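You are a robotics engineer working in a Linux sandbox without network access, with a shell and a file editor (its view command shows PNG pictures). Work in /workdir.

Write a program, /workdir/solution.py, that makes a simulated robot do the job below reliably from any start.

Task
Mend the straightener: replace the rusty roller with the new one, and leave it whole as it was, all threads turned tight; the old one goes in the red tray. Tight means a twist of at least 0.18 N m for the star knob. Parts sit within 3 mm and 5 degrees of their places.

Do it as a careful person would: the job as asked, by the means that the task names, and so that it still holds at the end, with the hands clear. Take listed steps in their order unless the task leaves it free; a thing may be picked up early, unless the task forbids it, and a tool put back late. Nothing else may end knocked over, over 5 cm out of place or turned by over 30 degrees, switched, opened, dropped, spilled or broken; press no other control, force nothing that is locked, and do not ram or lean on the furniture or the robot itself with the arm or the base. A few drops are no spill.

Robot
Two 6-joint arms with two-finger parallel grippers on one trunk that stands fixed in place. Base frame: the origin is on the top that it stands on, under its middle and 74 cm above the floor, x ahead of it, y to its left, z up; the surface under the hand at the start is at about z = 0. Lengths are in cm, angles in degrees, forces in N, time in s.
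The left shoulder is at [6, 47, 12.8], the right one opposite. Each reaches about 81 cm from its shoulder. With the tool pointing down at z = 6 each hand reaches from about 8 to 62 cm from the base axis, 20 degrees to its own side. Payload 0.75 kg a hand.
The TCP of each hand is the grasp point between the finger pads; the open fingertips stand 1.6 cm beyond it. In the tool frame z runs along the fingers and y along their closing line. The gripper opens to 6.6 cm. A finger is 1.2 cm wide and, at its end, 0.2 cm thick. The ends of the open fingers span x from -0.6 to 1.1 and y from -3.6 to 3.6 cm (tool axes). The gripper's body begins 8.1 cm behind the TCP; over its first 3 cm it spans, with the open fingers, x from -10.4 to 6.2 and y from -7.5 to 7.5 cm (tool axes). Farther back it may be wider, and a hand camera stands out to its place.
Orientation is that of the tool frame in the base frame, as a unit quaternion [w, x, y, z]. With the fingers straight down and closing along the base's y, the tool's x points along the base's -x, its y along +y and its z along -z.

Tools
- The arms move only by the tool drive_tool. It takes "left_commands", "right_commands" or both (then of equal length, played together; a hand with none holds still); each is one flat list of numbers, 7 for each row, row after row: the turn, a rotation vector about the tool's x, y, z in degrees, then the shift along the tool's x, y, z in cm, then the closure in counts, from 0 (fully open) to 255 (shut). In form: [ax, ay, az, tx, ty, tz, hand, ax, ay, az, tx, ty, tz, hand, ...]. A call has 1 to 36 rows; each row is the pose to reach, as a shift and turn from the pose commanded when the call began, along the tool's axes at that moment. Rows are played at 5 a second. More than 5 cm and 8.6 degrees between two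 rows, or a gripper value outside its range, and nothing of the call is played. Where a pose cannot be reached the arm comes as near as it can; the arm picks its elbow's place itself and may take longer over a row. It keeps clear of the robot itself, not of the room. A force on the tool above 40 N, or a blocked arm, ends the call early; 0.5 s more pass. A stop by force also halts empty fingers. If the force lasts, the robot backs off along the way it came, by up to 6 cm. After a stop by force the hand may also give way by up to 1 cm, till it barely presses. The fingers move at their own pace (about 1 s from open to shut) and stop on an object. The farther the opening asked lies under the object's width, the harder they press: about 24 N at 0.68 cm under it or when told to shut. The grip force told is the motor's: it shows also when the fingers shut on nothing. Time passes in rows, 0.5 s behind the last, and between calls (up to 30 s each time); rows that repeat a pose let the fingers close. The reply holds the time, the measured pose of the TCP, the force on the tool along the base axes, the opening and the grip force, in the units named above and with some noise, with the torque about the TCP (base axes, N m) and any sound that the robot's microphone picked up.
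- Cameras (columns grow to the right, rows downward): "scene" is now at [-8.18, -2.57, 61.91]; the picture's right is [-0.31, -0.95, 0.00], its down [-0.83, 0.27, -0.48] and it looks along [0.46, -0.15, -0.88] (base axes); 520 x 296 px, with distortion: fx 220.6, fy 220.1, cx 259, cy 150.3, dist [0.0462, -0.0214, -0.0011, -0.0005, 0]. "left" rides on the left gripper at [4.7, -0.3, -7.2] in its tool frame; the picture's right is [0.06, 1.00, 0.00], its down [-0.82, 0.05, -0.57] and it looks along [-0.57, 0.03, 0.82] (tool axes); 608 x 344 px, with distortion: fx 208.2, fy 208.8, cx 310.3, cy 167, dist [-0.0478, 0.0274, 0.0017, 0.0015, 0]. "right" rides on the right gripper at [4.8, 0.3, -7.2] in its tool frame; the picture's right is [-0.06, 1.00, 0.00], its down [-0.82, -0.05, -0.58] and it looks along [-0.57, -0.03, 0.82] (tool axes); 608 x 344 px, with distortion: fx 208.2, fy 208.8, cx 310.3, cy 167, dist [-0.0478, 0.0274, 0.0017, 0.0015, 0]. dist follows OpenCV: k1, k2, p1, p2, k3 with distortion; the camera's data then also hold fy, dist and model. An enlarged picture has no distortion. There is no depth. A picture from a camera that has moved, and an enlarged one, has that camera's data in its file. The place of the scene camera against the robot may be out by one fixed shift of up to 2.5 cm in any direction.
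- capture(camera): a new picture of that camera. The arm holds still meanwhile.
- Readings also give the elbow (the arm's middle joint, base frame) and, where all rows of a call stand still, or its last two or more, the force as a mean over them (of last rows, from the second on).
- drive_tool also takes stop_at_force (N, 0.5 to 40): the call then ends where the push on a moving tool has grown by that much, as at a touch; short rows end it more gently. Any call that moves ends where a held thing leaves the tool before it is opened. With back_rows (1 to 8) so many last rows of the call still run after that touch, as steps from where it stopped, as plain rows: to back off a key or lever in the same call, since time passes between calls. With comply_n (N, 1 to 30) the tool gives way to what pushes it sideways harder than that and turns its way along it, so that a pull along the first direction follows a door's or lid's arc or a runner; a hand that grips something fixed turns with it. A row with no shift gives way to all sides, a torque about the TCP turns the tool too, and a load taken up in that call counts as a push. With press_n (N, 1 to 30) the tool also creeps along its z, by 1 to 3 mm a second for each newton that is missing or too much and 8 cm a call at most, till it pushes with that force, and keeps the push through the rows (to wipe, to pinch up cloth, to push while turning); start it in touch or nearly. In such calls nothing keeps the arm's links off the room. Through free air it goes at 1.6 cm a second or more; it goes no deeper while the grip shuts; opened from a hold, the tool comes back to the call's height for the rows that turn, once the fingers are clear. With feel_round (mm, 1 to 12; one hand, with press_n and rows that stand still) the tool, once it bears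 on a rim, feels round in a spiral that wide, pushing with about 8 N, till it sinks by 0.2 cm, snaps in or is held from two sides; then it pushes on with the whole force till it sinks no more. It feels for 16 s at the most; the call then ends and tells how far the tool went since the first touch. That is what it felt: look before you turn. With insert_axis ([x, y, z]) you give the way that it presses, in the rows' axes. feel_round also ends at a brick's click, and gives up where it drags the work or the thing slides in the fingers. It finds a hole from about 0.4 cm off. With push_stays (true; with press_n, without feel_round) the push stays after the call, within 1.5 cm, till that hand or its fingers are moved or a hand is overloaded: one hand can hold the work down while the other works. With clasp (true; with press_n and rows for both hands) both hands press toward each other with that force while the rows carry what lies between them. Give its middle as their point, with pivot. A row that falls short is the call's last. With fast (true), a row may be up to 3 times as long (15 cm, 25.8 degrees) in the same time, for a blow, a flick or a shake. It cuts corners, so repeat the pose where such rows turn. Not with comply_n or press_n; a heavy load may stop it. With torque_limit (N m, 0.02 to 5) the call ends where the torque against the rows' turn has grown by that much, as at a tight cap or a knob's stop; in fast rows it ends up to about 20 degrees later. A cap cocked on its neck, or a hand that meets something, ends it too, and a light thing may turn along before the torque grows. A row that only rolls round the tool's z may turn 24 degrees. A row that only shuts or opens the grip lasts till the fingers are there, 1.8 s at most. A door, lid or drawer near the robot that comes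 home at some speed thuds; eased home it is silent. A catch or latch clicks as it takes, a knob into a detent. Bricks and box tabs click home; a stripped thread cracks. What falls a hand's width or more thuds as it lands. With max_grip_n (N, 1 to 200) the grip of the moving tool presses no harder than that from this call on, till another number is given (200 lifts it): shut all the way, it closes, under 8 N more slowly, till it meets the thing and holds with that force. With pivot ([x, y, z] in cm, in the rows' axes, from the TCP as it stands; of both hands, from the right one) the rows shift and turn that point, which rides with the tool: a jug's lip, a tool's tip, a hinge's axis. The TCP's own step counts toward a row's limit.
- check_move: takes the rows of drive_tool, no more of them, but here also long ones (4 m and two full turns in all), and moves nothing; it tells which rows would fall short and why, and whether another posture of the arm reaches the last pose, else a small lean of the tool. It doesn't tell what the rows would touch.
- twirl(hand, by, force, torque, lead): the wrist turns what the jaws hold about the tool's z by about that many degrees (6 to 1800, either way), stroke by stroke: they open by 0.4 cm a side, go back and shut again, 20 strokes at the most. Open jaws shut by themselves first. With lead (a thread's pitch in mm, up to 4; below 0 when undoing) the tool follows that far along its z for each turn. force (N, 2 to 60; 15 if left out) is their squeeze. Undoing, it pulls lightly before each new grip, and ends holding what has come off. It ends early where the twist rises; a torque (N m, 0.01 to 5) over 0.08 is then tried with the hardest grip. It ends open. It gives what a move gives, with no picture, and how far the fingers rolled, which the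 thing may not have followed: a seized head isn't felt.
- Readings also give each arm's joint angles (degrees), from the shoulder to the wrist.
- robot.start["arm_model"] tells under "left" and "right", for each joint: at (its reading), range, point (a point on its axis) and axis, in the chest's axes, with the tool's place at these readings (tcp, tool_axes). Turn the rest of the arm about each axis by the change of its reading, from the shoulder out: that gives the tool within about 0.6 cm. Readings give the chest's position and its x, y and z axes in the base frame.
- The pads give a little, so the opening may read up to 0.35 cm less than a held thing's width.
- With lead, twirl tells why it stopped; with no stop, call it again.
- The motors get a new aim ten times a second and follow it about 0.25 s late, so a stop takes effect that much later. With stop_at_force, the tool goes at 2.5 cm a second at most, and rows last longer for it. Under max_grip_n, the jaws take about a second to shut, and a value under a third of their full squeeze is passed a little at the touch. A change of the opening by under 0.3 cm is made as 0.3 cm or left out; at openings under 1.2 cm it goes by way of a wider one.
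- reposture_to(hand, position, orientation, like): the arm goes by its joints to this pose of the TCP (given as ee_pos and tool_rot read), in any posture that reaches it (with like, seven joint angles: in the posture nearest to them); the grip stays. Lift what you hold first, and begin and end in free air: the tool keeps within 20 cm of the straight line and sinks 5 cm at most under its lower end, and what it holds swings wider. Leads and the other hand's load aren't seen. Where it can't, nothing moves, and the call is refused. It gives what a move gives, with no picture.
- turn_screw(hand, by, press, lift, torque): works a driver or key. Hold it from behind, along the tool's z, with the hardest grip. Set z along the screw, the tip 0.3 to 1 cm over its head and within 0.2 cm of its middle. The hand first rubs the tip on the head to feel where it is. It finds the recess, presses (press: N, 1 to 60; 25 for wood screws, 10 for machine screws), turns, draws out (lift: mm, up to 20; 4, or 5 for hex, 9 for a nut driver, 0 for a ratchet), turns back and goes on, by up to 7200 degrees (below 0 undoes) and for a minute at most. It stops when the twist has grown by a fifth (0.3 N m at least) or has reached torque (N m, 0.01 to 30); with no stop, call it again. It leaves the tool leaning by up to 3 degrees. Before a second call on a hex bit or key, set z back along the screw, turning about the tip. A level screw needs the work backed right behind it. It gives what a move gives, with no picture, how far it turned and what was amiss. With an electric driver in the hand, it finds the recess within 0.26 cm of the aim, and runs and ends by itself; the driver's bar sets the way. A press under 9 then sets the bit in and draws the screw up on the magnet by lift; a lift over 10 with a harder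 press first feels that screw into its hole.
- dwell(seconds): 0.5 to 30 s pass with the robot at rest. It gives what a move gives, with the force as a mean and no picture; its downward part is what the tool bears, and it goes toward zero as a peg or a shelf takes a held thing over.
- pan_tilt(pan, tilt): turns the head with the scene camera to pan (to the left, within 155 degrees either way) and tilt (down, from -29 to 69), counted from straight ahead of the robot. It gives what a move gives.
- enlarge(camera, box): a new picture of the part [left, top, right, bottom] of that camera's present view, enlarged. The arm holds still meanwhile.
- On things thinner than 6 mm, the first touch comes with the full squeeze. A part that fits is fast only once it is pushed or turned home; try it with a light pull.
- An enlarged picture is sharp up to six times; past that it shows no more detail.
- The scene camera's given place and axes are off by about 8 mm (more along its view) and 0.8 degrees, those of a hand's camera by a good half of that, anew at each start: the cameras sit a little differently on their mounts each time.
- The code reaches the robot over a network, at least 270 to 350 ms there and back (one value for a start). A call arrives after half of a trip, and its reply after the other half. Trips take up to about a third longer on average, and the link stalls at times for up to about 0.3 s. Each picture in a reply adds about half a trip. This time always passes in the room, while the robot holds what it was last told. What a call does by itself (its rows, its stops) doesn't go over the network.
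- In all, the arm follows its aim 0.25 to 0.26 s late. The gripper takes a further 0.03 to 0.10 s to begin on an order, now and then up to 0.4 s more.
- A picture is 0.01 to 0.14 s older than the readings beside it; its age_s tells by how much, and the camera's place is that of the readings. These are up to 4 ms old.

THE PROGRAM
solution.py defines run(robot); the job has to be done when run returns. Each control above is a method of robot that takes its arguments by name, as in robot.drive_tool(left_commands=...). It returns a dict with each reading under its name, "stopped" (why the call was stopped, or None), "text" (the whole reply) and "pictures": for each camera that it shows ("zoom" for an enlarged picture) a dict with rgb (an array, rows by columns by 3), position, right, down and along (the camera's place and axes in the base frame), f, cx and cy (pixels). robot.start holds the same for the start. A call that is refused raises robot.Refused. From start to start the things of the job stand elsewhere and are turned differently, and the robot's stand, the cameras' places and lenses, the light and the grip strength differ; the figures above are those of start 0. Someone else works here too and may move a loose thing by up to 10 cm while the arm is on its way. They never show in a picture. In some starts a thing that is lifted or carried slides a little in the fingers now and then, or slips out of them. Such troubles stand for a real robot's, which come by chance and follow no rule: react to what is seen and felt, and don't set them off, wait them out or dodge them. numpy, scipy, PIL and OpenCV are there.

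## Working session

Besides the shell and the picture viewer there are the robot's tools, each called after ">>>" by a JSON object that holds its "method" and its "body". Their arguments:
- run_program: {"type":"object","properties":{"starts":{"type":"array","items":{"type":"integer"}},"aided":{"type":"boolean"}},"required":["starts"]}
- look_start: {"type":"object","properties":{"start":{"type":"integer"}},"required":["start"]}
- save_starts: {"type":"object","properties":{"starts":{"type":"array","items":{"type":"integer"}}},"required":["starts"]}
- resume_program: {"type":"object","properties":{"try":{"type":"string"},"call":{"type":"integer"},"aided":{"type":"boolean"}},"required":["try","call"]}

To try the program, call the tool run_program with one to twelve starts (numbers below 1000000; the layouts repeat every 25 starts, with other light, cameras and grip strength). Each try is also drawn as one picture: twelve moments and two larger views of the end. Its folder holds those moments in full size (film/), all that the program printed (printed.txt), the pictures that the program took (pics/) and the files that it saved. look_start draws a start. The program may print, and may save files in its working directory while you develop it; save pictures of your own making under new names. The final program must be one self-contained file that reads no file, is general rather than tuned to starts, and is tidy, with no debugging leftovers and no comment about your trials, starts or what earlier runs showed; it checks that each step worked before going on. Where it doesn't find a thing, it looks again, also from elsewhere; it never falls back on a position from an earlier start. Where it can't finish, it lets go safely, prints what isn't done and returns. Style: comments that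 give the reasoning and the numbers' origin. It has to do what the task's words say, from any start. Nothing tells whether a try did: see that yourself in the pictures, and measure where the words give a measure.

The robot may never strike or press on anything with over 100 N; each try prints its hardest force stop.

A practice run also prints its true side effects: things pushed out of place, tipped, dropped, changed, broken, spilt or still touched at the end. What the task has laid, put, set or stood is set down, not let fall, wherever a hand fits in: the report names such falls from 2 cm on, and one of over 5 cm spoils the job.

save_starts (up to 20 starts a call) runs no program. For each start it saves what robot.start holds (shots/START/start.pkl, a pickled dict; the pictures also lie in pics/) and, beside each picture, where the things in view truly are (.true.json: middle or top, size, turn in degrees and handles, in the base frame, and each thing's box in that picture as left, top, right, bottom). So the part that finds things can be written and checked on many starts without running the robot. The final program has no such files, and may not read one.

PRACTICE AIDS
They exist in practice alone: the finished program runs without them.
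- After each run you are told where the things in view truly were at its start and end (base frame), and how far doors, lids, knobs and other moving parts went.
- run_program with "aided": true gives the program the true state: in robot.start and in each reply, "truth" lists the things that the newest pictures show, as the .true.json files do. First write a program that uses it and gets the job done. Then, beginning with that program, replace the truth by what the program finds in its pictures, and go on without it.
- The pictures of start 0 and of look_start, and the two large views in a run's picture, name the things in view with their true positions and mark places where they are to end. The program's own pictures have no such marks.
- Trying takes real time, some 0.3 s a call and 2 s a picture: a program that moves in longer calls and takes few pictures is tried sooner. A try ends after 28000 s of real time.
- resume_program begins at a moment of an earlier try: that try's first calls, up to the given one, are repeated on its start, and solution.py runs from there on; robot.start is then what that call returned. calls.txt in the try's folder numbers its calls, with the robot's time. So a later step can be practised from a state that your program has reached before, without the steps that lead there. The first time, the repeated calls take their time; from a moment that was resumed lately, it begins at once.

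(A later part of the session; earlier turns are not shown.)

```bash
cd /workdir && cat src/a_geom.py src/b_fit.py
```

```text
from collections import namedtuple
from functools import cache
from heapq import heappop, heappush
from itertools import groupby, islice

import cv2
import numpy as np
from scipy.spatial import ConvexHull
from scipy.spatial.transform import Rotation


class Mishap(Exception):
    """A move went otherwise than planned; the step can be tried again."""


class Trouble(Exception):
    """A step did not work, and trying it again has not helped."""


# ---------------------------------------------------------------- geometry
# Poses are 4 x 4 matrices; lengths are in cm and angles in degrees.

UP = np.array([0.0, 0.0, 1.0])


def rot(vector):
    return Rotation.from_rotvec(vector, degrees=True).as_matrix()


def rot_vector(matrix):
    return Rotation.from_matrix(matrix).as_rotvec(degrees=True)


def rot_z(angle):
    return rot([0, 0, angle])


def pose(at=(0, 0, 0), turn=np.eye(3)):
    result = np.eye(4)
    result[:3, :3], result[:3, 3] = turn, at
    return result


def inverse(frame):
    return pose(-frame[:3, :3].T @ frame[:3, 3], frame[:3, :3].T)


def carry(frame, points):
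    return np.asarray(points, float) @ frame[:3, :3].T + frame[:3, 3]


def shifted(frame, by):
    return pose(frame[:3, 3] + by, frame[:3, :3])


def raised(frame, by):
    return shifted(frame, by * UP)


def turned(frame, angle):
    """A frame turned about its own z axis."""
    return frame @ pose(turn=rot_z(angle))


def nearest_rotation(axes):
    """The rotation whose columns are these (rounded) axes."""
    return Rotation.from_matrix(np.array(axes, float).T).as_matrix()


def wrap(angle, period=360):
    return (angle + period / 2) % period - period / 2


def bearing(vector):
    return np.degrees(np.arctan2(vector[1], vector[0]))


def length(vector):
    return float(np.linalg.norm(vector))


def apart(frame, other):
    """How far two poses are from each other, with 8 degrees counting as 1 cm."""
    return length(frame[:3, 3] - other[:3, 3]) + length(rot_vector(frame[:3, :3] @ other[:3, :3].T)) / 8


def lean(frame):
    """Angle between a frame's z axis and the vertical."""
    return np.degrees(np.arccos(np.clip(frame[2, 2], -1, 1)))


def levelled(frame):
    return pose(frame[:3, 3], rot_z(bearing(frame[:3, 0])))


def pointing_down(at, heading):
    """Tool pose with the fingers straight down and the hand camera looking toward heading."""
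    return pose(at, rot_z(heading) @ np.diag([-1.0, 1.0, -1.0]))


def heading_of(tool):
    return bearing(tool[:3, 1]) - 90


# ---------------------------------------------------------------- pictures and edge fitting
# Every thing is found by laying a model of its edges on the picture and moving the model
# until its edges lie on the picture's.

class View:
    """One picture with its lens, the place given for its camera, and the channels to search."""

    def __init__(self, picture):
        self.rgb = picture["rgb"]
        self.size = np.array(self.rgb.shape[1::-1])
        self.focal = np.array([picture["f"], picture.get("fy", picture["f"])])
        self.centre = np.array([picture["cx"], picture["cy"]])
        self.dist = np.array(picture.get("dist", [0] * 5), float)
        self.given = pose(picture["position"],
                          nearest_rotation([picture["right"], picture["down"], picture["along"]]))
        smooth = cv2.GaussianBlur(self.rgb.astype(np.float32) / 255, (0, 0), 0.7)
        red, green, blue = cv2.split(smooth)
        light = 0.3 * red + 0.59 * green + 0.11 * blue
        # The cameras blur colour more than brightness, so colour is scaled by an equally
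        # blurred brightness; that keeps its edges in place.
        level = cv2.GaussianBlur(light, (0, 0), 1.0) + 0.04
        self.channels = {"light": light, "green": 1.3 * (green - red) / level,
                         "yellow": (green - blue) / level, "warm": 0.7 * (red - blue) / level}

    def project(self, points):
        """Pixels of points in the camera's frame."""
        flat = points[..., :2] / np.maximum(points[..., 2:], 0.3)
        x, y = flat[..., 0], flat[..., 1]
        r2 = np.minimum(x * x + y * y, 4)
        k1, k2, p1, p2, k3 = self.dist
        gain = 1 + r2 * (k1 + r2 * (k2 + r2 * k3))
        return self.centre + self.focal * np.stack(
            [x * gain + 2 * p1 * x * y + p2 * (r2 + 2 * x * x),
             y * gain + p1 * (r2 + 2 * y * y) + 2 * p2 * x * y], -1)

    def contains(self, points, margin=3):
        pixels = self.project(points)
        return (points[..., 2] > 1) & ((pixels > margin) & (pixels < self.size - 1 - margin)).all(-1)

    def sample(self, image, pixels):
        pixels = pixels.astype(np.float32)
        return cv2.remap(image, pixels[..., 0], pixels[..., 1], cv2.INTER_CUBIC,
                         borderMode=cv2.BORDER_REPLICATE)


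class Solid:
    """A convex body that hides what lies behind it."""

    def __init__(self, corners, margin=0.0):
        self.corners = np.array(corners, float)
        self.faces = np.unique(ConvexHull(corners).equations.round(5), axis=0)
        self.faces[:, 3] -= margin

    def hides(self, frame, points):
        """Which points (camera frame) are hidden when the body stands at frame."""
        local = inverse(frame)
        start = carry(local, points)
        depth = start @ self.faces[:, :3].T + self.faces[:, 3]
        rate = (local[:3, 3] - start) @ self.faces[:, :3].T
        with np.errstate(all="ignore"):
            cut = -depth / rate
        return np.where(rate > 0, cut, 1).min(1) - np.where(rate < 0, cut, 0).max(1) > 0.004

    def distance(self, points):
        """How far outside the body the nearest of these points lies, at least."""
        return (points @ self.faces[:, :3].T + self.faces[:, 3]).max(1).min()


def prism(outline, foot, top):
    return Solid([(x, y, z) for x, y in outline for z in (foot, top)])


# An edge runs along a level outline (places and outward normals). Its profile lists the body's
# corners there as (outward offset, height); the one on the skyline is the edge that shows.
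# sign is +1 where the channel is higher inside the outline, -1 where it is higher outside,
# and 0 where that depends on the background. An edge is not hidden by the solid of its owner.
Edge = namedtuple("Edge", "places normals profile channel sign owner")


# A tint names points on a thing and the range within which a channel lies there.
Tint = namedtuple("Tint", "points channel low high")


class Model:
    """The edges of a thing, the solids of which it is made and its colour, in its own frame."""

    def __init__(self, edges, solids, tint=None):
        self.edges, self.solids, self.tint = edges, solids, tint

    def colour_share(self, view, frame, covers=()):
        """The share of the tint's points that have the right colour if the thing stands at frame."""
        points = carry(frame, self.tint.points)
        points = points[view.contains(points) & uncovered(points, [(self, frame), *covers])]
        if len(points) < 3:
            return 0.0
        values = view.sample(view.channels[self.tint.channel], view.project(points)[None])
        return np.mean((self.tint.low < values) & (values < self.tint.high))

    def has_colour(self, view, frame, covers=()):
        return self.tint is None or self.colour_share(view, frame, covers) > 0.65

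    def hides(self, frame, points, skip=None):
        hidden = np.zeros(len(points), bool)
        for name, solid in self.solids:
            if name != skip:
                hidden |= solid.hides(frame, points)
        return hidden

    def distance(self, frame, points):
        local = carry(inverse(frame), points)
        return min(solid.distance(local) for _, solid in self.solids)

    def marks(self, frame):
        """For each edge: its visible points with their tangents and normals, channel and sign."""
        eye = inverse(frame)[:3, 3]
        for edge in self.edges:
            profile = np.array(edge.profile, float)
            ahead = ((eye[:2] - edge.places) * edge.normals).sum(1)[:, None]
            spread = (profile[:, 0] - ahead) / np.maximum(eye[2] - profile[:, 1], 0.1)
            corner = profile[spread.argmax(1)]
            points = np.c_[edge.places + edge.normals * corner[:, :1], corner[:, 1]]
            shown = ~self.hides(frame, carry(frame, points), edge.owner)
            normals = np.c_[edge.normals, np.zeros(len(points))][shown]
            yield points[shown], np.cross(UP, normals), normals, edge.channel, edge.sign


class Shape(Model):
    """A model that holds from every side, less finely: each edge is the skyline of a prism."""

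    def marks(self, frame):
        eye = inverse(frame)[:3, 3]
        for places, normals, profile, channel, sign, owner in self.edges:
            foot, top = profile[0][1], profile[-1][1]
            places, normals = (np.c_[values, np.zeros(len(values))] for values in (places, normals))
            front, along = ((eye - places) * normals).sum(1) > 0, np.cross(UP, normals)
            flanks = front != np.roll(front, 1)
            lines = [(front != (eye[2] > top), top, along, normals + UP),
                     (front != (eye[2] < foot), foot, along, normals - UP)]
            lines += [(flanks, height, 0 * along + UP, normals) for height in np.arange(foot + 0.1, top, 0.2)]
            points, tangents, outward = np.hstack([np.array([places + height * UP, tangent, out])[:, use]
                                                   for use, height, tangent, out in lines])
            shown = ~self.hides(frame, carry(frame, points), owner)
            yield points[shown], tangents[shown], outward[shown], channel, sign


def strongest_step(view, pixels, across, channel, sign, reach):
    """Search across an edge: the pixels of the best step in the channel, and whether there is one."""
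    offsets = np.arange(-reach - 1, reach + 1.01, 0.5)
    values = view.sample(view.channels[channel], pixels[:, None] + offsets[:, None] * across[:, None])
    steps = values[:, :-2] - values[:, 2:]
    steps = steps * sign if sign else np.abs(steps)
    offsets = offsets[1:-1]
    best = 1 + (steps * np.exp(-0.5 * (offsets / reach) ** 2))[:, 1:-1].argmax(1)
    before, peak, after = (steps[np.arange(len(best)), best + k] for k in (-1, 0, 1))
    vertex = 0.25 * (before - after) / np.minimum(before - 2 * peak + after, -1e-6)
    found = (peak >= np.maximum(before, after)) & (peak > 0.02)  # 0.02: above the cameras' grain
    return pixels + (offsets[best] + np.clip(vertex, -0.5, 0.5))[:, None] * across, found


def uncovered(points, covers):
    """Which points (camera frame) are hidden by none of the covers, given as (model, frame)."""
    free = np.ones(len(points), bool)
    for model, frame in covers:
        free &= ~model.hides(frame, points)
    return free


def match_edges(views, model, frame, reach, covers):
    """Pair the model's visible edge points with steps in the pictures, up to reach degrees off."""
    matches = []
    for points, tangents, normals, channel, sign in model.marks(frame):
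        seen = carry(frame, points)
        free = uncovered(seen, covers)
        for view in views:
            use = free & view.contains(seen)
            if not use.any():
                continue
            pixels = view.project(seen[use])
            along, outward = (view.project(carry(frame, points[use] + 0.01 * way[use])) - pixels
                              for way in (tangents, normals))
            across = along[:, ::-1] * [1, -1] / np.linalg.norm(along, axis=1)[:, None]
            across *= np.where((across * outward).sum(1) < 0, -1, 1)[:, None]
            span = max(2.5, np.radians(reach) * view.focal[0])
            hits, found = strongest_step(view, pixels, across, channel, sign, span)
            matches.append((view, points[use], across, hits, found, span))
    return matches


# frame: the thing in the camera's frame. count and share: edge points that lie on an edge of the
# picture. doubt: standard deviations of the three turns and three shifts.
Fit = namedtuple("Fit", "frame count share doubt")


def fit_model(views, model, guess, reach, freedom, pivot=np.eye(4), covers=()):
    """Move a model from guess (camera frame) onto the pictures, which share one camera place.

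    reach is how far off the edges may be at first, in degrees of view. freedom gives the expected
    errors of the guess as turns and shifts of pivot, a frame within the model's. covers lists the
    things that may stand in front.
    """
    freedom = np.array(freedom, float)
    change = np.zeros(6)

    def moved(by):
        return guess @ pivot @ pose(by[3:], rot(by[:3])) @ inverse(pivot)

    def misses(by):
        frame = moved(by)
        return np.concatenate([((view.project(carry(frame, points)) - hits) * across).sum(1)
                               for view, points, across, hits, _, _ in matches])

    stages = [reach * 0.6 ** k for k in range(12) if reach * 0.6 ** k > 0.3] + [0.2, 0.2]
    for stage in stages:
        matches = match_edges(views, model, moved(change), stage, covers)
        if not matches:
            return Fit(guess, 0, 0.0, freedom)
        found = np.concatenate([match[4] for match in matches])
        scale = np.concatenate([np.full(len(match[4]), max(0.5, match[5] / 3 - 0.4)) for match in matches])
        for _ in range(4):
            miss = misses(change)
            slopes = np.stack([misses(change + step) - miss for step in 1e-3 * np.eye(6)], 1) / 1e-3
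            # Far misses belong to other things and get no say. Neighbouring points err
            # together, so five of them count as one measurement.
            weights = found / (1 + (miss / scale) ** 2) ** 2 / scale ** 2 / 5
            normal = slopes.T @ (slopes * weights[:, None]) + np.diag(freedom ** -2)
            change -= np.linalg.solve(normal, slopes.T @ (weights * miss) + change / freedom ** 2)
    good = found & (np.abs(misses(change)) < 1)
    return Fit(moved(change), int(good.sum()), good.mean(), np.sqrt(np.diag(np.linalg.inv(normal))))


def search(view, camera, model, centre, radius, yaws, step, covers=(), count=3):
    """The likeliest frames of a thing that stands level within radius of centre, at its height.

    The picture is laid flat at the height of each edge, in cells of step cm. Every place and yaw
    is then scored by how well the slopes there agree with the model's normals, and the best are
    checked for the thing's colour.
    """
    rim = int(max(np.linalg.norm(edge.places, axis=1).max() for edge in model.edges) / step) + 2
    cells = int(radius / step)
    offsets = step * np.arange(-cells - rim, cells + rim + 1)
    xs, ys = np.meshgrid(centre[0] + offsets, centre[1] + offsets, indexing="ij")

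    @cache
    def slopes(height, channel):
        points = carry(inverse(camera), np.dstack([xs, ys, np.full_like(xs, centre[2] + height)]))
        image = cv2.GaussianBlur(view.sample(view.channels[channel], view.project(points)), (0, 0), 0.7)
        shown = view.contains(points) & uncovered(points.reshape(-1, 3), covers).reshape(xs.shape)
        slope = np.array(np.gradient(image))
        return slope * (shown / (np.hypot(*slope) + 0.1)).astype(np.float32)  # no edge counts above 1

    size = 2 * cells + 1
    scores = np.zeros((len(yaws), size, size), np.float32)
    for score, turn in zip(scores, map(rot_z, yaws)):
        for points, _, normals, channel, sign in model.marks(inverse(camera) @ pose(centre, turn)):
            spots = np.round(points @ turn.T / step).astype(int) + rim
            _, distinct = np.unique(spots // (1, 1, 1000), axis=0, return_index=True)
            for k in distinct[::1 + len(distinct) // 50]:
                (row, column, _), (across_x, across_y, _) = spots[k], (turn @ normals[k]).tolist()
                slope = slopes(round(points[k, 2], 1), channel)[:, row:row + size, column:column + size]
                agreement = across_x * slope[0] + across_y * slope[1]
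                score += -sign * agreement if sign else np.abs(agreement)
    best = scores.max(0)
    peaks = np.argwhere((best == cv2.dilate(best, np.ones((9, 9), np.uint8))) & (best > 0))
    frames = (pose(centre + step * np.array([row - cells, column - cells, 0]), rot_z(yaws[scores[:, row, column].argmax()]))
              for row, column in sorted(peaks, key=lambda peak: -best[tuple(peak)]))
    return list(islice((frame for frame in frames if model.has_colour(view, inverse(camera) @ frame, covers)), count))
```

```bash
cd /workdir && cat src/c_models.py src/d_arm.py
```

```text
# ---------------------------------------------------------------- the things
# All sizes were measured in enlarged pictures. The straightener's frame lies on the bench under
# its middle, with x toward the row of two rollers and the studs; a loose thing's frame lies in the
# middle of its underside.

AXLES = [(-1.9, 0.0), (-1.9, -7.2), (-1.9, 7.2), (1.9, -3.6), (1.9, 3.6)]
STUDS = [(1.9, -12.5), (1.9, 12.5)]
BASE_TOP, ROLLER_SEAT, COLLAR_SEAT, PLATE_SEAT, KNOB_SEAT = 2.0, 2.4, 4.4, 5.5, 6.1
AXLE_TOP, STUD_TOP = 6.05, 6.9
TRAY_FLOOR = 0.4
PLATE_OUTLINE = [(-2.9, -8.4), (0.5, -13.9), (3.1, -13.9), (3.1, 13.9), (0.5, 13.9), (-2.9, 8.4)]


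def circle(centre, radius, count):
    """Places and outward normals round a circle."""
    angles = (np.arange(count) + 0.5) * 2 * np.pi / count
    normals = np.c_[np.cos(angles), np.sin(angles)]
    return centre + radius * normals, normals


def polygon(corners, step=0.3, gap=0.2):
    """Places and outward normals along an anticlockwise polygon, clear of its corners."""
    places, normals = [], []
    for start, end in zip(np.array(corners), np.roll(corners, -1, 0)):
        side = length(end - start)
        way = (end - start) / side
        for distance in np.linspace(gap, side - gap, max(2, int(side / step))):
            places.append(start + distance * way)
            normals.append((way[1], -way[0]))
    return np.array(places), np.array(normals)


def rectangle(centre, half_x, half_y):
    return np.array([(-1, -1), (1, -1), (1, 1), (-1, 1)]) * (half_x, half_y) + centre


def cylinder(centre, radius, foot, top):
    return prism(circle(centre, radius + 0.08, 14)[0], foot, top)


def ring(centre, radius, height, sign, owner, count=48):
    """A circle on a level face that is lighter (sign 1) or darker (-1) inside."""
    return Edge(*circle(centre, radius, count), [(0, height)], "light", sign, owner)


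def spots(radius, height):
    """Points round a circle on a level face, at which to take its colour."""
    return np.c_[circle((0, 0), radius, 16)[0], np.full(16, height)]


def roller_model(rusty):
    """A roller shows its rim, both edges of the bearing's black seal, and its bore."""
    rim = (Edge(*circle((0, 0), 2.0, 48), [(0, 0.05), (0, 1.95)], "green", -1, "body") if rusty
           else ring((0, 0), 1.985, 2, 1, "body"))
    seal_and_bore = [ring((0, 0), radius, 2, sign, "body") for radius, sign in ((1.247, -1), (0.845, 1), (0.628, -1))]
    return Model([rim] + seal_and_bore, [("body", cylinder((0, 0), 2.0, 0, 2))],
                 Tint(spots(1.6, 2), "green", *((-2, -0.45) if rusty else (-0.3, 0.3))))


def roller_shape(rusty):
    rings = [ring((0, 0), radius, face, sign, None, 24) for radius, sign in ((1.247, -1), (0.845, 1)) for face in (0, 2)]
    return Shape([Edge(*circle((0, 0), 2.0, 64), [(0, 0), (0, 2)], "green" if rusty else "warm", -1, "body")] + rings,
                 roller_model(rusty).solids)


def collar_model():
    return Model([ring((0, 0), 1.02, 0.98, 1, "body"), ring((0, 0), 0.635, 1, -1, "body"),
                  Edge(*circle((0, 0), 1.03, 24), [(0, 0.03), (0, 0.97)], "yellow", 1, "body")],
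                 [("body", cylinder((0, 0), 1.03, 0, 1))], Tint(spots(0.8, 1), "yellow", 0.3, 2))


def collar_shape():
    return Shape([Edge(*circle((0, 0), 1.03, 48), [(0, 0), (0, 1)], "yellow", 1, "body")]
                 + [ring((0, 0), 0.635, face, -1, None, 24) for face in (0, 1)], collar_model().solids)


def knob_model():
    angles = (np.arange(72) + 0.5) * 2 * np.pi / 72
    radius, slope = 1.665 + 0.135 * np.cos(6 * angles), -0.81 * np.sin(6 * angles)  # six lobes
    out, along = np.c_[np.cos(angles), np.sin(angles)], np.c_[-np.sin(angles), np.cos(angles)]
    normals = (radius[:, None] * out - slope[:, None] * along) / np.hypot(radius, slope)[:, None]
    return Model([Edge(radius[:, None] * out, normals, [(0, 0.9), (0, 2.1)], "light", -1, "body"),
                  ring((0, 0), 0.5, 2.1, -1, "body", 30)],
                 [("body", cylinder((0, 0), 1.8, 0, 2.1))], Tint(spots(1.1, 2.1), "warm", -0.3, 0.3))


def knob_shape():
    """Below its head a knob has a brass hub."""
    return Shape([knob_model().edges[0], Edge(*circle((0, 0), 0.8, 30), [(0, 0), (0, 0.9)], "yellow", 1, "hub"),
                  ring((0, 0), 0.5, 2.1, -1, None, 20), ring((0, 0), 0.45, 0, -1, None, 20)],
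                 [("body", cylinder((0, 0), 1.65, 0.9, 2.1)), ("hub", cylinder((0, 0), 0.75, 0, 0.9))])


def plate_model(foot=0.0):
    top = foot + 0.6
    edges = [Edge(*polygon(PLATE_OUTLINE, 0.6), [(0, foot), (0, top)], "yellow", 1, "plate"),
             Edge(*polygon(PLATE_OUTLINE), [(0, foot), (0, top)], "light", 1, "plate"),
             Edge(*polygon(rectangle((0, 0), 0.7, 2.5), gap=0.4),
                  [(0, top), (0, top + 1.8), (-0.2, top + 2)], "light", -1, "handle")]
    edges += [ring(axle, 0.565, top, -1, "plate", 20) for axle in AXLES]
    edges += [ring(stud, 0.507, top, -1, "plate", 20) for stud in STUDS]
    return Model(edges, [("plate", prism(np.array(PLATE_OUTLINE) * (1.03, 1.01), foot, top - 0.01)),
                         ("handle", prism(rectangle((0, 0), 0.8, 2.6), top, top + 2))],
                 Tint([(2.6, y, top) for y in range(-11, 12)], "yellow", 0.3, 2))


def plate_shape():
    holes = [ring(pin, 0.55, face, -1, None, 12) for pin in AXLES + STUDS for face in (0, 0.6)]
    return Shape(plate_model().edges[:3] + holes, plate_model().solids)


@cache
def straightener_model(plate=True, open_axle=None):
    """The straightener less its knobs, with or without the plate, and with open_axle left bare."""
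    edges = [Edge(*polygon(rectangle((0, 0), 5, 17)), [(0, 0), (0, 1.85), (-0.15, BASE_TOP)], "green", 1, "base")]
    solids = [("base", prism(rectangle((0, 0), 5, 17), 0, BASE_TOP - 0.05))]
    for end in (-1, 1):
        solids.append(("guide", prism(rectangle((0, 15.5 * end), 1.3, 0.65), BASE_TOP, 4.8)))
        for side in (-1, 1):
            bolt = circle((3.5 * side, 15.5 * end), 0.7, 6)[0]
            edges.append(Edge(*polygon(bolt), [(0, BASE_TOP), (0, 2.5)], "green", -1, None))
    for stud in STUDS:
        solids.append((("post", stud), cylinder(stud, 0.9, BASE_TOP, PLATE_SEAT - 0.01)))
        solids.append((("stud", stud), cylinder(stud, 0.35, PLATE_SEAT, STUD_TOP - 0.01)))
        edges += [ring(stud, 0.888, PLATE_SEAT, 1, None, 24), ring(stud, 0.282, STUD_TOP, 1, None, 16)]
    for axle in AXLES:
        solids.append((("axle", axle), cylinder(axle, 0.45, BASE_TOP, AXLE_TOP - 0.01)))
        edges.append(ring(axle, 0.38, AXLE_TOP, 1, "plate", 20))
        if axle != open_axle:
            solids.append((("roller", axle), cylinder(axle, 2.0, ROLLER_SEAT, COLLAR_SEAT - 0.01)))
            solids.append((("collar", axle), cylinder(axle, 1.0, COLLAR_SEAT, 5.39)))
            edges.append(ring(axle, 1.247, COLLAR_SEAT, -1, None, 36))
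            if not plate:
                edges += [ring(axle, 1.985, COLLAR_SEAT, 1, None), ring(axle, 0.635, 5.4, -1, None, 20)]
    if plate:
        bridge = plate_model(PLATE_SEAT)
        edges, solids = edges + bridge.edges, solids + bridge.solids
    return Model(edges, solids, Tint([(x, y, BASE_TOP) for x in (-4.4, 4.4) for y in range(-14, 15)], "green", 0.1, 2))


def tray_model():
    walls = [prism(rectangle(centre, half_x, half_y), 0, 3.5) for centre, half_x, half_y in
             (((5.25, 0), 0.25, 6.5), ((-5.25, 0), 0.25, 6.5), ((0, 6.25), 5.5, 0.25), ((0, -6.25), 5.5, 0.25))]
    return Model([Edge(*polygon(rectangle((0, 0), 5.5, 6.5)), [(0, 0), (0, 3.5)], "green", -1, "wall")],
                 [("wall", wall) for wall in walls], Tint(spots(4, TRAY_FLOOR), "green", -3, -1.0))


def leaflet_model():
    """A folded card, 42 wide, 19.3 deep and 26.5 high, printed toward -x; its ridge lies 4 behind
    the middle. It is greyer than the wood along its foot and up the sides of its front."""
    edges = [Edge(np.array([(-9.65, y) for y in range(-20, 21, 2)]), np.tile((-1.0, 0.0), (21, 1)),
                  [(0, 0)], "warm", -1, "card")]
    face = []
    for height in range(1, 12):
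        x = np.interp(height, (0, 26.5), (-9.65, 4))
        edges.append(Edge(np.array([(x, -21), (x, 21)]), np.array([(0, -1.0), (0, 1.0)]),
                          [(0, height)], "warm", -1, "card"))
        face += [(x, y, height) for y in range(-18, 19, 6)]
    corners = [(x, y, 0) for x, y in rectangle((0, 0), 9.65, 21)] + [(4, -21, 26.5), (4, 21, 26.5)]
    return Model(edges, [("card", Solid(corners))], Tint(face, "warm", -0.2, 0.31))


def stand_model(shoulders):
    """The head's mast, which leans back, and the feet of the arms; all stand on the bench."""
    mast = Solid([(x, y, z) for z in (0, 42) for x, y in circle((-0.24 * z, 0), 3.3, 8)[0]])
    solids = [cylinder((0, 0), 5.2, 0, 6), mast]
    for x, y, _ in shoulders:
        solids += [cylinder((x, y), 10.6, 0, 1.2), cylinder((x, y), 6.4, 0, 17),
                   prism(rectangle((x - 13, y), 6.5, 5.0), 0, 9)]
    return Model([], [("stand", solid) for solid in solids])


def filled_box(low, high, step):
    axes = [np.linspace(a, b, int(np.ceil((b - a) / step)) + 1) for a, b in zip(low, high)]
    return np.stack(np.meshgrid(*axes), -1).reshape(-1, 3)


# The hand behind its fingers is a cross: the rail, the motor, the camera, and the wrist above them.
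HAND_BODY = np.vstack([filled_box((-3.5, -7.5, -11.5), (3.0, 7.5, -8.1), 3),
                       filled_box((-10.4, -3.3, -14), (-4.5, 3.3, -8.1), 3),
                       filled_box((3.5, -2.2, -10), (6.5, 2.2, -6.2), 3),
                       filled_box((-4, -4, -24), (4, 4, -14), 4)])


class Fingers(Model):
    """The two fingers at an opening, in the tool's frame, as triangulated from the hand cameras."""

    # Corners of one finger as (x, y beyond half the opening, z): the inner and outer corner of
    # its end on the camera's side, the far corner, and points up the two long edges that show.
    NEAR, OUTER, FAR = (0.9, 0.007, 1.6), (0.9, 0.162, 1.6), (-0.087, -0.007, 1.565)
    BACK, SPINE = (1.627, 1.747, -2.0), (-1.378, 0.356, -2.0)
    BLADE = Solid([NEAR, OUTER, FAR, (2.5, 3.7, -6.4), (2.5, 0.5, -6.4), (-3, 0.7, -6.4), (-3, 3.7, -6.4)], 0.12)
    ROOT = prism(rectangle((-1.0, 5.0), 3.5, 4.7), -9, -3.7)

    def __init__(self, opening):
        super().__init__([], [])
        self.half = np.array([0, opening / 2, 0])

    def hides(self, frame, points, skip=None):
        hidden = np.zeros(len(points), bool)
        for side in (-1, 1):
            finger = frame @ np.diag([1.0, side, 1.0, 1.0]) @ pose(self.half)
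            hidden |= self.BLADE.hides(finger, points) | self.ROOT.hides(finger, points)
        return hidden

    def points(self):
        """Points all over both blades, which widen from the ends at the rates of the corners above."""
        blade = np.array([(x, y, 1.6 - up) for up in np.arange(0, 9, 0.8)
                          for x in np.linspace(-0.1 - 0.36 * up, 0.9 + 0.2 * up, 3)
                          for y in (0.05 * up, 0.16 + 0.44 * up)]) + self.half
        return np.vstack([blade, blade * (1, -1, 1)])

    def marks(self, frame):
        for side in (-1, 1):
            for start, end, count, outward in ((self.OUTER, self.BACK, 25, (1, 0, 0.5)),
                                               (self.NEAR, self.FAR, 10, (0, -1, 0)),
                                               (self.FAR, self.SPINE, 25, (0, -1, 0))):
                way = np.subtract(end, start)
                points = start + np.linspace(0.08, 0.92, count)[:, None] * way + self.half
                yield (*(np.broadcast_to(v, points.shape) * (1, side, 1) for v in (points, way, outward)),
                       "light", -1)


# ---------------------------------------------------------------- cameras and arms

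class Link:
    """Passes calls to the robot and keeps the newest readings."""

    def __init__(self, robot):
        self.robot, self.readings = robot, robot.start

    def call(self, name, **arguments):
        reply = getattr(self.robot, name)(**arguments)
        if "left_ee_pos" in reply:
            self.readings = reply
        return reply


class Eye:
    """One of the cameras; camera() tells its true place, as well as it is known."""

    def __init__(self, link, name):
        self.link, self.name = link, name
        self.first_view = View(link.readings["pictures"][name])

    def look(self):
        return View(self.link.call("capture", camera=self.name)["pictures"][self.name])

    def look_at(self, point, radius):
        """An enlarged picture that takes in a ball around a point of the camera's frame."""
        wide = self.first_view
        half = wide.size * np.clip(radius / length(point) * wide.focal[1] / wide.size[1], 1 / 12, 0.45)
        middle = np.clip(wide.project(point), half, wide.size - half)
        box = [int(v) for v in (*(middle - half), *(middle + half))]
        return View(self.link.call("enlarge", camera=self.name, box=box)["pictures"]["zoom"])


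class Head(Eye):
    """The scene camera."""

    def __init__(self, link):
        super().__init__(link, "scene")
        self.given, self.correction = self.first_view.given, np.eye(4)

    def camera(self):
        return self.correction @ self.given

    def learn(self, camera):
        self.correction = camera @ inverse(self.given)

    def turn(self, pan, tilt):
        self.link.call("pan_tilt", pan=pan, tilt=tilt)

    def look(self):
        view = super().look()
        self.given = view.given
        return view

    def covers(self):
        return []


class Chain:
    """The kinematics of one arm."""

    JOINTS = [0, 1, 3, 4, 5, 6]  # the third of the seven joints that are read does not move

    def __init__(self, start, side):
        model = start["arm_model"][side]
        chest = pose(start["chest position"], nearest_rotation(start["chest axes"]))
        self.home, self.limits, points, axes = (np.array(model[key], float)[self.JOINTS]
                                                for key in ("at", "range", "point", "axis"))
        self.points = carry(chest, points)
        self.axes = axes @ chest[:3, :3].T / np.linalg.norm(axes, axis=1)[:, None]
        self.tool = chest @ pose(model["tcp"], nearest_rotation(model["tool_axes"]))
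        self.shoulder = self.points[1]

    def forward(self, angles):
        """The tool's pose, and its turn and shift for a degree of each joint."""
        frame, axes, points = np.eye(4), [], []
        for point, axis, turn in zip(self.points, self.axes, rot(self.axes * (angles - self.home)[:, None])):
            axes.append(frame[:3, :3] @ axis)
            points.append(carry(frame, point))
            frame = frame @ pose(point - turn @ point, turn)
        frame = frame @ self.tool
        return frame, np.c_[axes, np.radians(np.cross(axes, frame[:3, 3] - np.array(points)))].T

    def solve(self, goal, angles):
        """The joint angles near the given ones that put the tool at goal, or nearest to it."""
        for _ in range(25):
            frame, slopes = self.forward(angles)
            miss = np.r_[rot_vector(goal[:3, :3] @ frame[:3, :3].T), goal[:3, 3] - frame[:3, 3]]
            step = np.linalg.solve(slopes.T @ slopes + 1e-4 * np.eye(6), slopes.T @ miss)
            angles = angles + step * min(1, 15 / max(np.abs(step).max(), 1e-9))
            if np.abs(step).max() < 0.002:
                break
        return angles


class Arm(Eye):
    """One arm with its camera. Poses are true ones: the readings, corrected by what the camera saw."""

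    # Friction lets a joint's command wander this far either way before the joint follows
    # (degrees, from slow sweeps to and fro; taken a little short so that no step overshoots).
    PLAY = np.array([0.22, 0.5, 0.55, 0.08, 0.22, 0.3])
    FULL_OPENING = 6.6

    def __init__(self, link, side):
        super().__init__(link, side)
        self.chain = Chain(link.readings, side)
        self.rest = pointing_down(self.place_at(0, 28, 22), 0)  # ahead of its shoulder, beside the work
        self.closure = 0
        self.load = None  # the part in the fingers
        self.wound = np.zeros(6)  # how far each joint's command stands from the joint
        self.error_turn, self.error_shift = np.zeros(3), np.zeros(3)
        self.lessons = []  # the errors that have been measured, each with its pose
        self.mount = inverse(self.read_tool()) @ self.first_view.given  # the camera in the tool's frame

    # ---- where it is

    def reading(self, name):
        return self.link.readings[f"{self.name}_{name}"]

    def read_tool(self):
        w, x, y, z = self.reading("tool_rot")
        return pose(self.reading("ee_pos"), Rotation.from_quat([x, y, z, w]).as_matrix())

    def twist(self):
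        """The torque with which the wrist turns clockwise, seen from above; its friction included."""
        return -float(self.read_tool()[:3, 2] @ self.reading("wrist_torque"))

    def angles(self):
        return self.chain.solve(self.read_tool(), np.array(self.reading("joint angles"))[Chain.JOINTS])

    def outward(self, frame):
        """The bearing of a frame from this arm's shoulder."""
        return bearing(frame[:2, 3] - self.chain.shoulder[:2])

    def span(self, frame):
        """The level distance of a frame from this arm's shoulder."""
        return length(frame[:2, 3] - self.chain.shoulder[:2])

    def place_at(self, outward, span, height):
        return np.r_[self.chain.shoulder[:2], height] + span * rot_z(outward)[:, 0]

    def corrected(self, tool, way=1):
        """A read pose made true, or with way -1 the reverse. The error stems from the joints,
        so it is kept in axes that swing round with the arm."""
        swing = rot_z(self.outward(tool))
        return pose(tool[:3, 3] + way * swing @ self.error_shift,
                    rot(way * swing @ self.error_turn) @ tool[:3, :3])

    def tool(self):
        return self.corrected(self.read_tool())

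    def camera(self):
        return self.tool() @ self.mount

    def learn(self, camera):
        """Take in the true place of the camera, just measured."""
        true, read = camera @ inverse(self.mount), self.read_tool()
        swing = rot_z(self.outward(read))
        self.error_turn = swing.T @ rot_vector(true[:3, :3] @ read[:3, :3].T)
        self.error_shift = swing.T @ (true[:3, 3] - read[:3, 3])
        self.lessons = [lesson for lesson in self.lessons if apart(lesson[0], read) > 2]
        self.lessons.append((read, self.error_turn, self.error_shift))

    def recall(self, goal):
        """The error varies by up to 1 cm over the bench; take the one measured nearest to goal."""
        if self.lessons:
            _, self.error_turn, self.error_shift = min(self.lessons, key=lambda lesson: apart(lesson[0], goal))

    def reaches(self, goal):
        """Whether the arm takes this pose with its elbow and wrist well bent and no joint at a limit."""
        goal, outward = self.corrected(goal, -1), self.outward(goal)
        way = np.sign(self.chain.axes[0, 2])  # the left arm's joints count the other way round
        angles = self.chain.solve(goal, np.array([way * outward, 10, 100, 0, 70, way * wrap(outward - heading_of(goal))]))
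        low, high = self.chain.limits.T
        return (length(self.chain.forward(angles)[0][:3, 3] - goal[:3, 3]) < 0.05 and angles[2] > 48
                and angles[4] > 20 and (angles > low + 6).all() and (angles < high - 6).all())

    # ---- seeing

    def fingers(self):
        return Fingers(self.reading("grip_width")), inverse(self.mount)

    def covers(self):
        """What the hand puts in front of its own camera."""
        return [self.fingers()] + ([(self.load.model, inverse(self.mount) @ self.load.held)] if self.load else [])

    def calibrate(self):
        """Find how the camera sits on the hand from the open fingers; it is up to 1 cm off as given."""
        model, frame = self.fingers()
        freedom = [0.5] * 6
        wide = self.look()
        rough = fit_model([wide], model, frame, 9, freedom)
        fine = fit_model([wide, self.look_at(carry(rough.frame, (0, 0, 0.5)), 2.6)], model, rough.frame, 1.5, freedom)
        if fine.share > 0.6:
            self.mount = inverse(fine.frame)
        return fine.share > 0.6

    # ---- moving

    def drive(self, rows, **options):
        """Play rows and tell whether they were stopped. A lost load is a mishap."""
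        reply = self.link.call("drive_tool", **{f"{self.name}_commands": [float(v) for v in rows]}, **options)
        if reply["stopped"]:
            self.wound = np.zeros(6)
        if self.load and not self.holds(self.load):
            raise Mishap(f"the {self.load.name} slipped out of the fingers")
        return bool(reply["stopped"])

    def holds(self, part):
        return abs(self.reading("grip_width") - part.width) < 0.35

    def play(self, path, touching=False, **options):
        """Drive through a list of joint angles. Each command leads its joint by the joint's play,
        the way that it is going, so that the hand keeps to the path.

        In free air a joint that ends farther than that from its command has sagged, which is
        forgotten. When touching, the hand is pressing, and the next move has to undo that first.
        """
        while path:
            part, path = path[:36], path[36:]
            before = self.angles()
            origin = inverse(self.chain.forward(before + self.wound)[0])
            wound, rows = self.wound, []
            for angles in part:
                wound = np.clip(wound + np.clip(8 * (angles - before), -1, 1) * self.PLAY * 2,
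                                -self.PLAY, self.PLAY)
                row = origin @ self.chain.forward(angles + wound)[0]
                rows += [*rot_vector(row[:3, :3]), *row[:3, 3], self.closure]
                before = angles
            if self.drive(rows, **options):
                return False
            self.wound = before + wound - self.angles()
            if not touching:
                self.wound = np.clip(self.wound, -self.PLAY, self.PLAY)
        return True

    def between(self, start, goal, stride):
        """Poses from start to goal, slowing at the end. They swing round the shoulder, and the
        hand's heading stays within half a turn of the arm's, since the wrist rolls no farther."""
        first, last = (np.array([self.outward(frame), self.span(frame), frame[2, 3]]) for frame in (start, goal))
        yaw = last[0] - first[0] + wrap(heading_of(goal) - last[0]) - wrap(heading_of(start) - first[0])
        tilt = rot_vector(rot_z(-yaw) @ goal[:3, :3] @ start[:3, :3].T)
        way = length((last - first) * (np.radians(max(first[1], last[1])), 1, 1))
        count = int(np.ceil(max(way / stride, (abs(yaw) + length(tilt)) / 6, 0.01)))  # rows may turn 8.6
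        return [pose(self.place_at(*(first + share * (last - first))),
                     rot_z(share * yaw) @ rot(share * tilt) @ start[:3, :3])
                for share in [*np.arange(1, count) / count, 1 - 0.3 / count, 1]]

    def move(self, *goals, stride=3.0, **options):
        """Go through true poses, stride cm a row; tells whether the hand got there unstopped."""
        start, path = self.read_tool(), [self.angles()]
        for goal in goals:
            goal = self.corrected(goal, -1)
            for frame in self.between(start, goal, stride):
                path.append(self.chain.solve(frame, path[-1]))
            start = goal
        return self.play(path[1:], **options)

    def miss(self, goal, point=(0, 0, 0)):
        """The turn to goal, and the shift that takes a point of the tool's frame there."""
        tool = self.tool()
        return np.r_[rot_vector(goal[:3, :3] @ tool[:3, :3].T), carry(goal, point) - carry(tool, point)]

    def settle(self, goal, point=(0, 0, 0), across=0.05, height=0.12, tilt=0.6, yaw=3.0):
        """Bring a point of the tool to its place in small steps, within the given tolerances.

        Shoulder and elbow stick most, so what can be done by the other joints is left to them.
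        """
        allowed = np.array([tilt, tilt, yaw, across, across, height])
        reluctance = np.array([0.1, 1.0, 1.0, 0.1, 0.1, 0.1])
        for _ in range(10):
            miss = self.miss(goal, point)
            if (np.abs(miss) < allowed).all():
                return
            angles = self.angles()
            frame, slopes = self.chain.forward(angles)
            slopes[3:] += np.radians(np.cross(slopes[:3].T, frame[:3, :3] @ point)).T
            slopes /= allowed[:, None]
            step = np.linalg.solve(slopes.T @ slopes + np.diag(reluctance), slopes.T @ (miss / allowed))
            count = int(np.abs(step).max() / 1.5) + 1
            if not self.play([angles + step * (k + 1) / count for k in range(count)]):
                raise Mishap("the hand met something")

    def ease(self):
        """Stop pressing: command the pose that the arm has."""
        angles = self.angles()
        row = inverse(self.chain.forward(angles + self.wound)[0]) @ self.chain.forward(angles)[0]
        self.drive([*rot_vector(row[:3, :3]), *row[:3, 3], self.closure])
        self.wound = np.clip(angles - self.angles(), -self.PLAY, self.PLAY)

    def set_opening(self, opening):
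        """Have the fingers go to this opening during the next move."""
        self.closure = round(255 * (1 - opening / self.FULL_OPENING))

    def grip(self, opening, **options):
        """Open to a width, or with 0 shut on whatever is between the fingers."""
        self.load = None
        self.set_opening(opening)
        self.drive([0, 0, 0, 0, 0, 0, self.closure], **options)

    def roll(self, angle, rise=0.0, pace=22, **options):
        """Turn the hand about its own axis, anticlockwise seen from above; pace is degrees a row.
        Tells whether it was stopped."""
        count = int(np.ceil(abs(angle) / pace))
        self.wound[5] = 0
        return self.drive([value for k in range(1, count + 1)
                           for value in (0, 0, -angle * k / count, 0, 0, -rise * k / count, self.closure)], **options)
```

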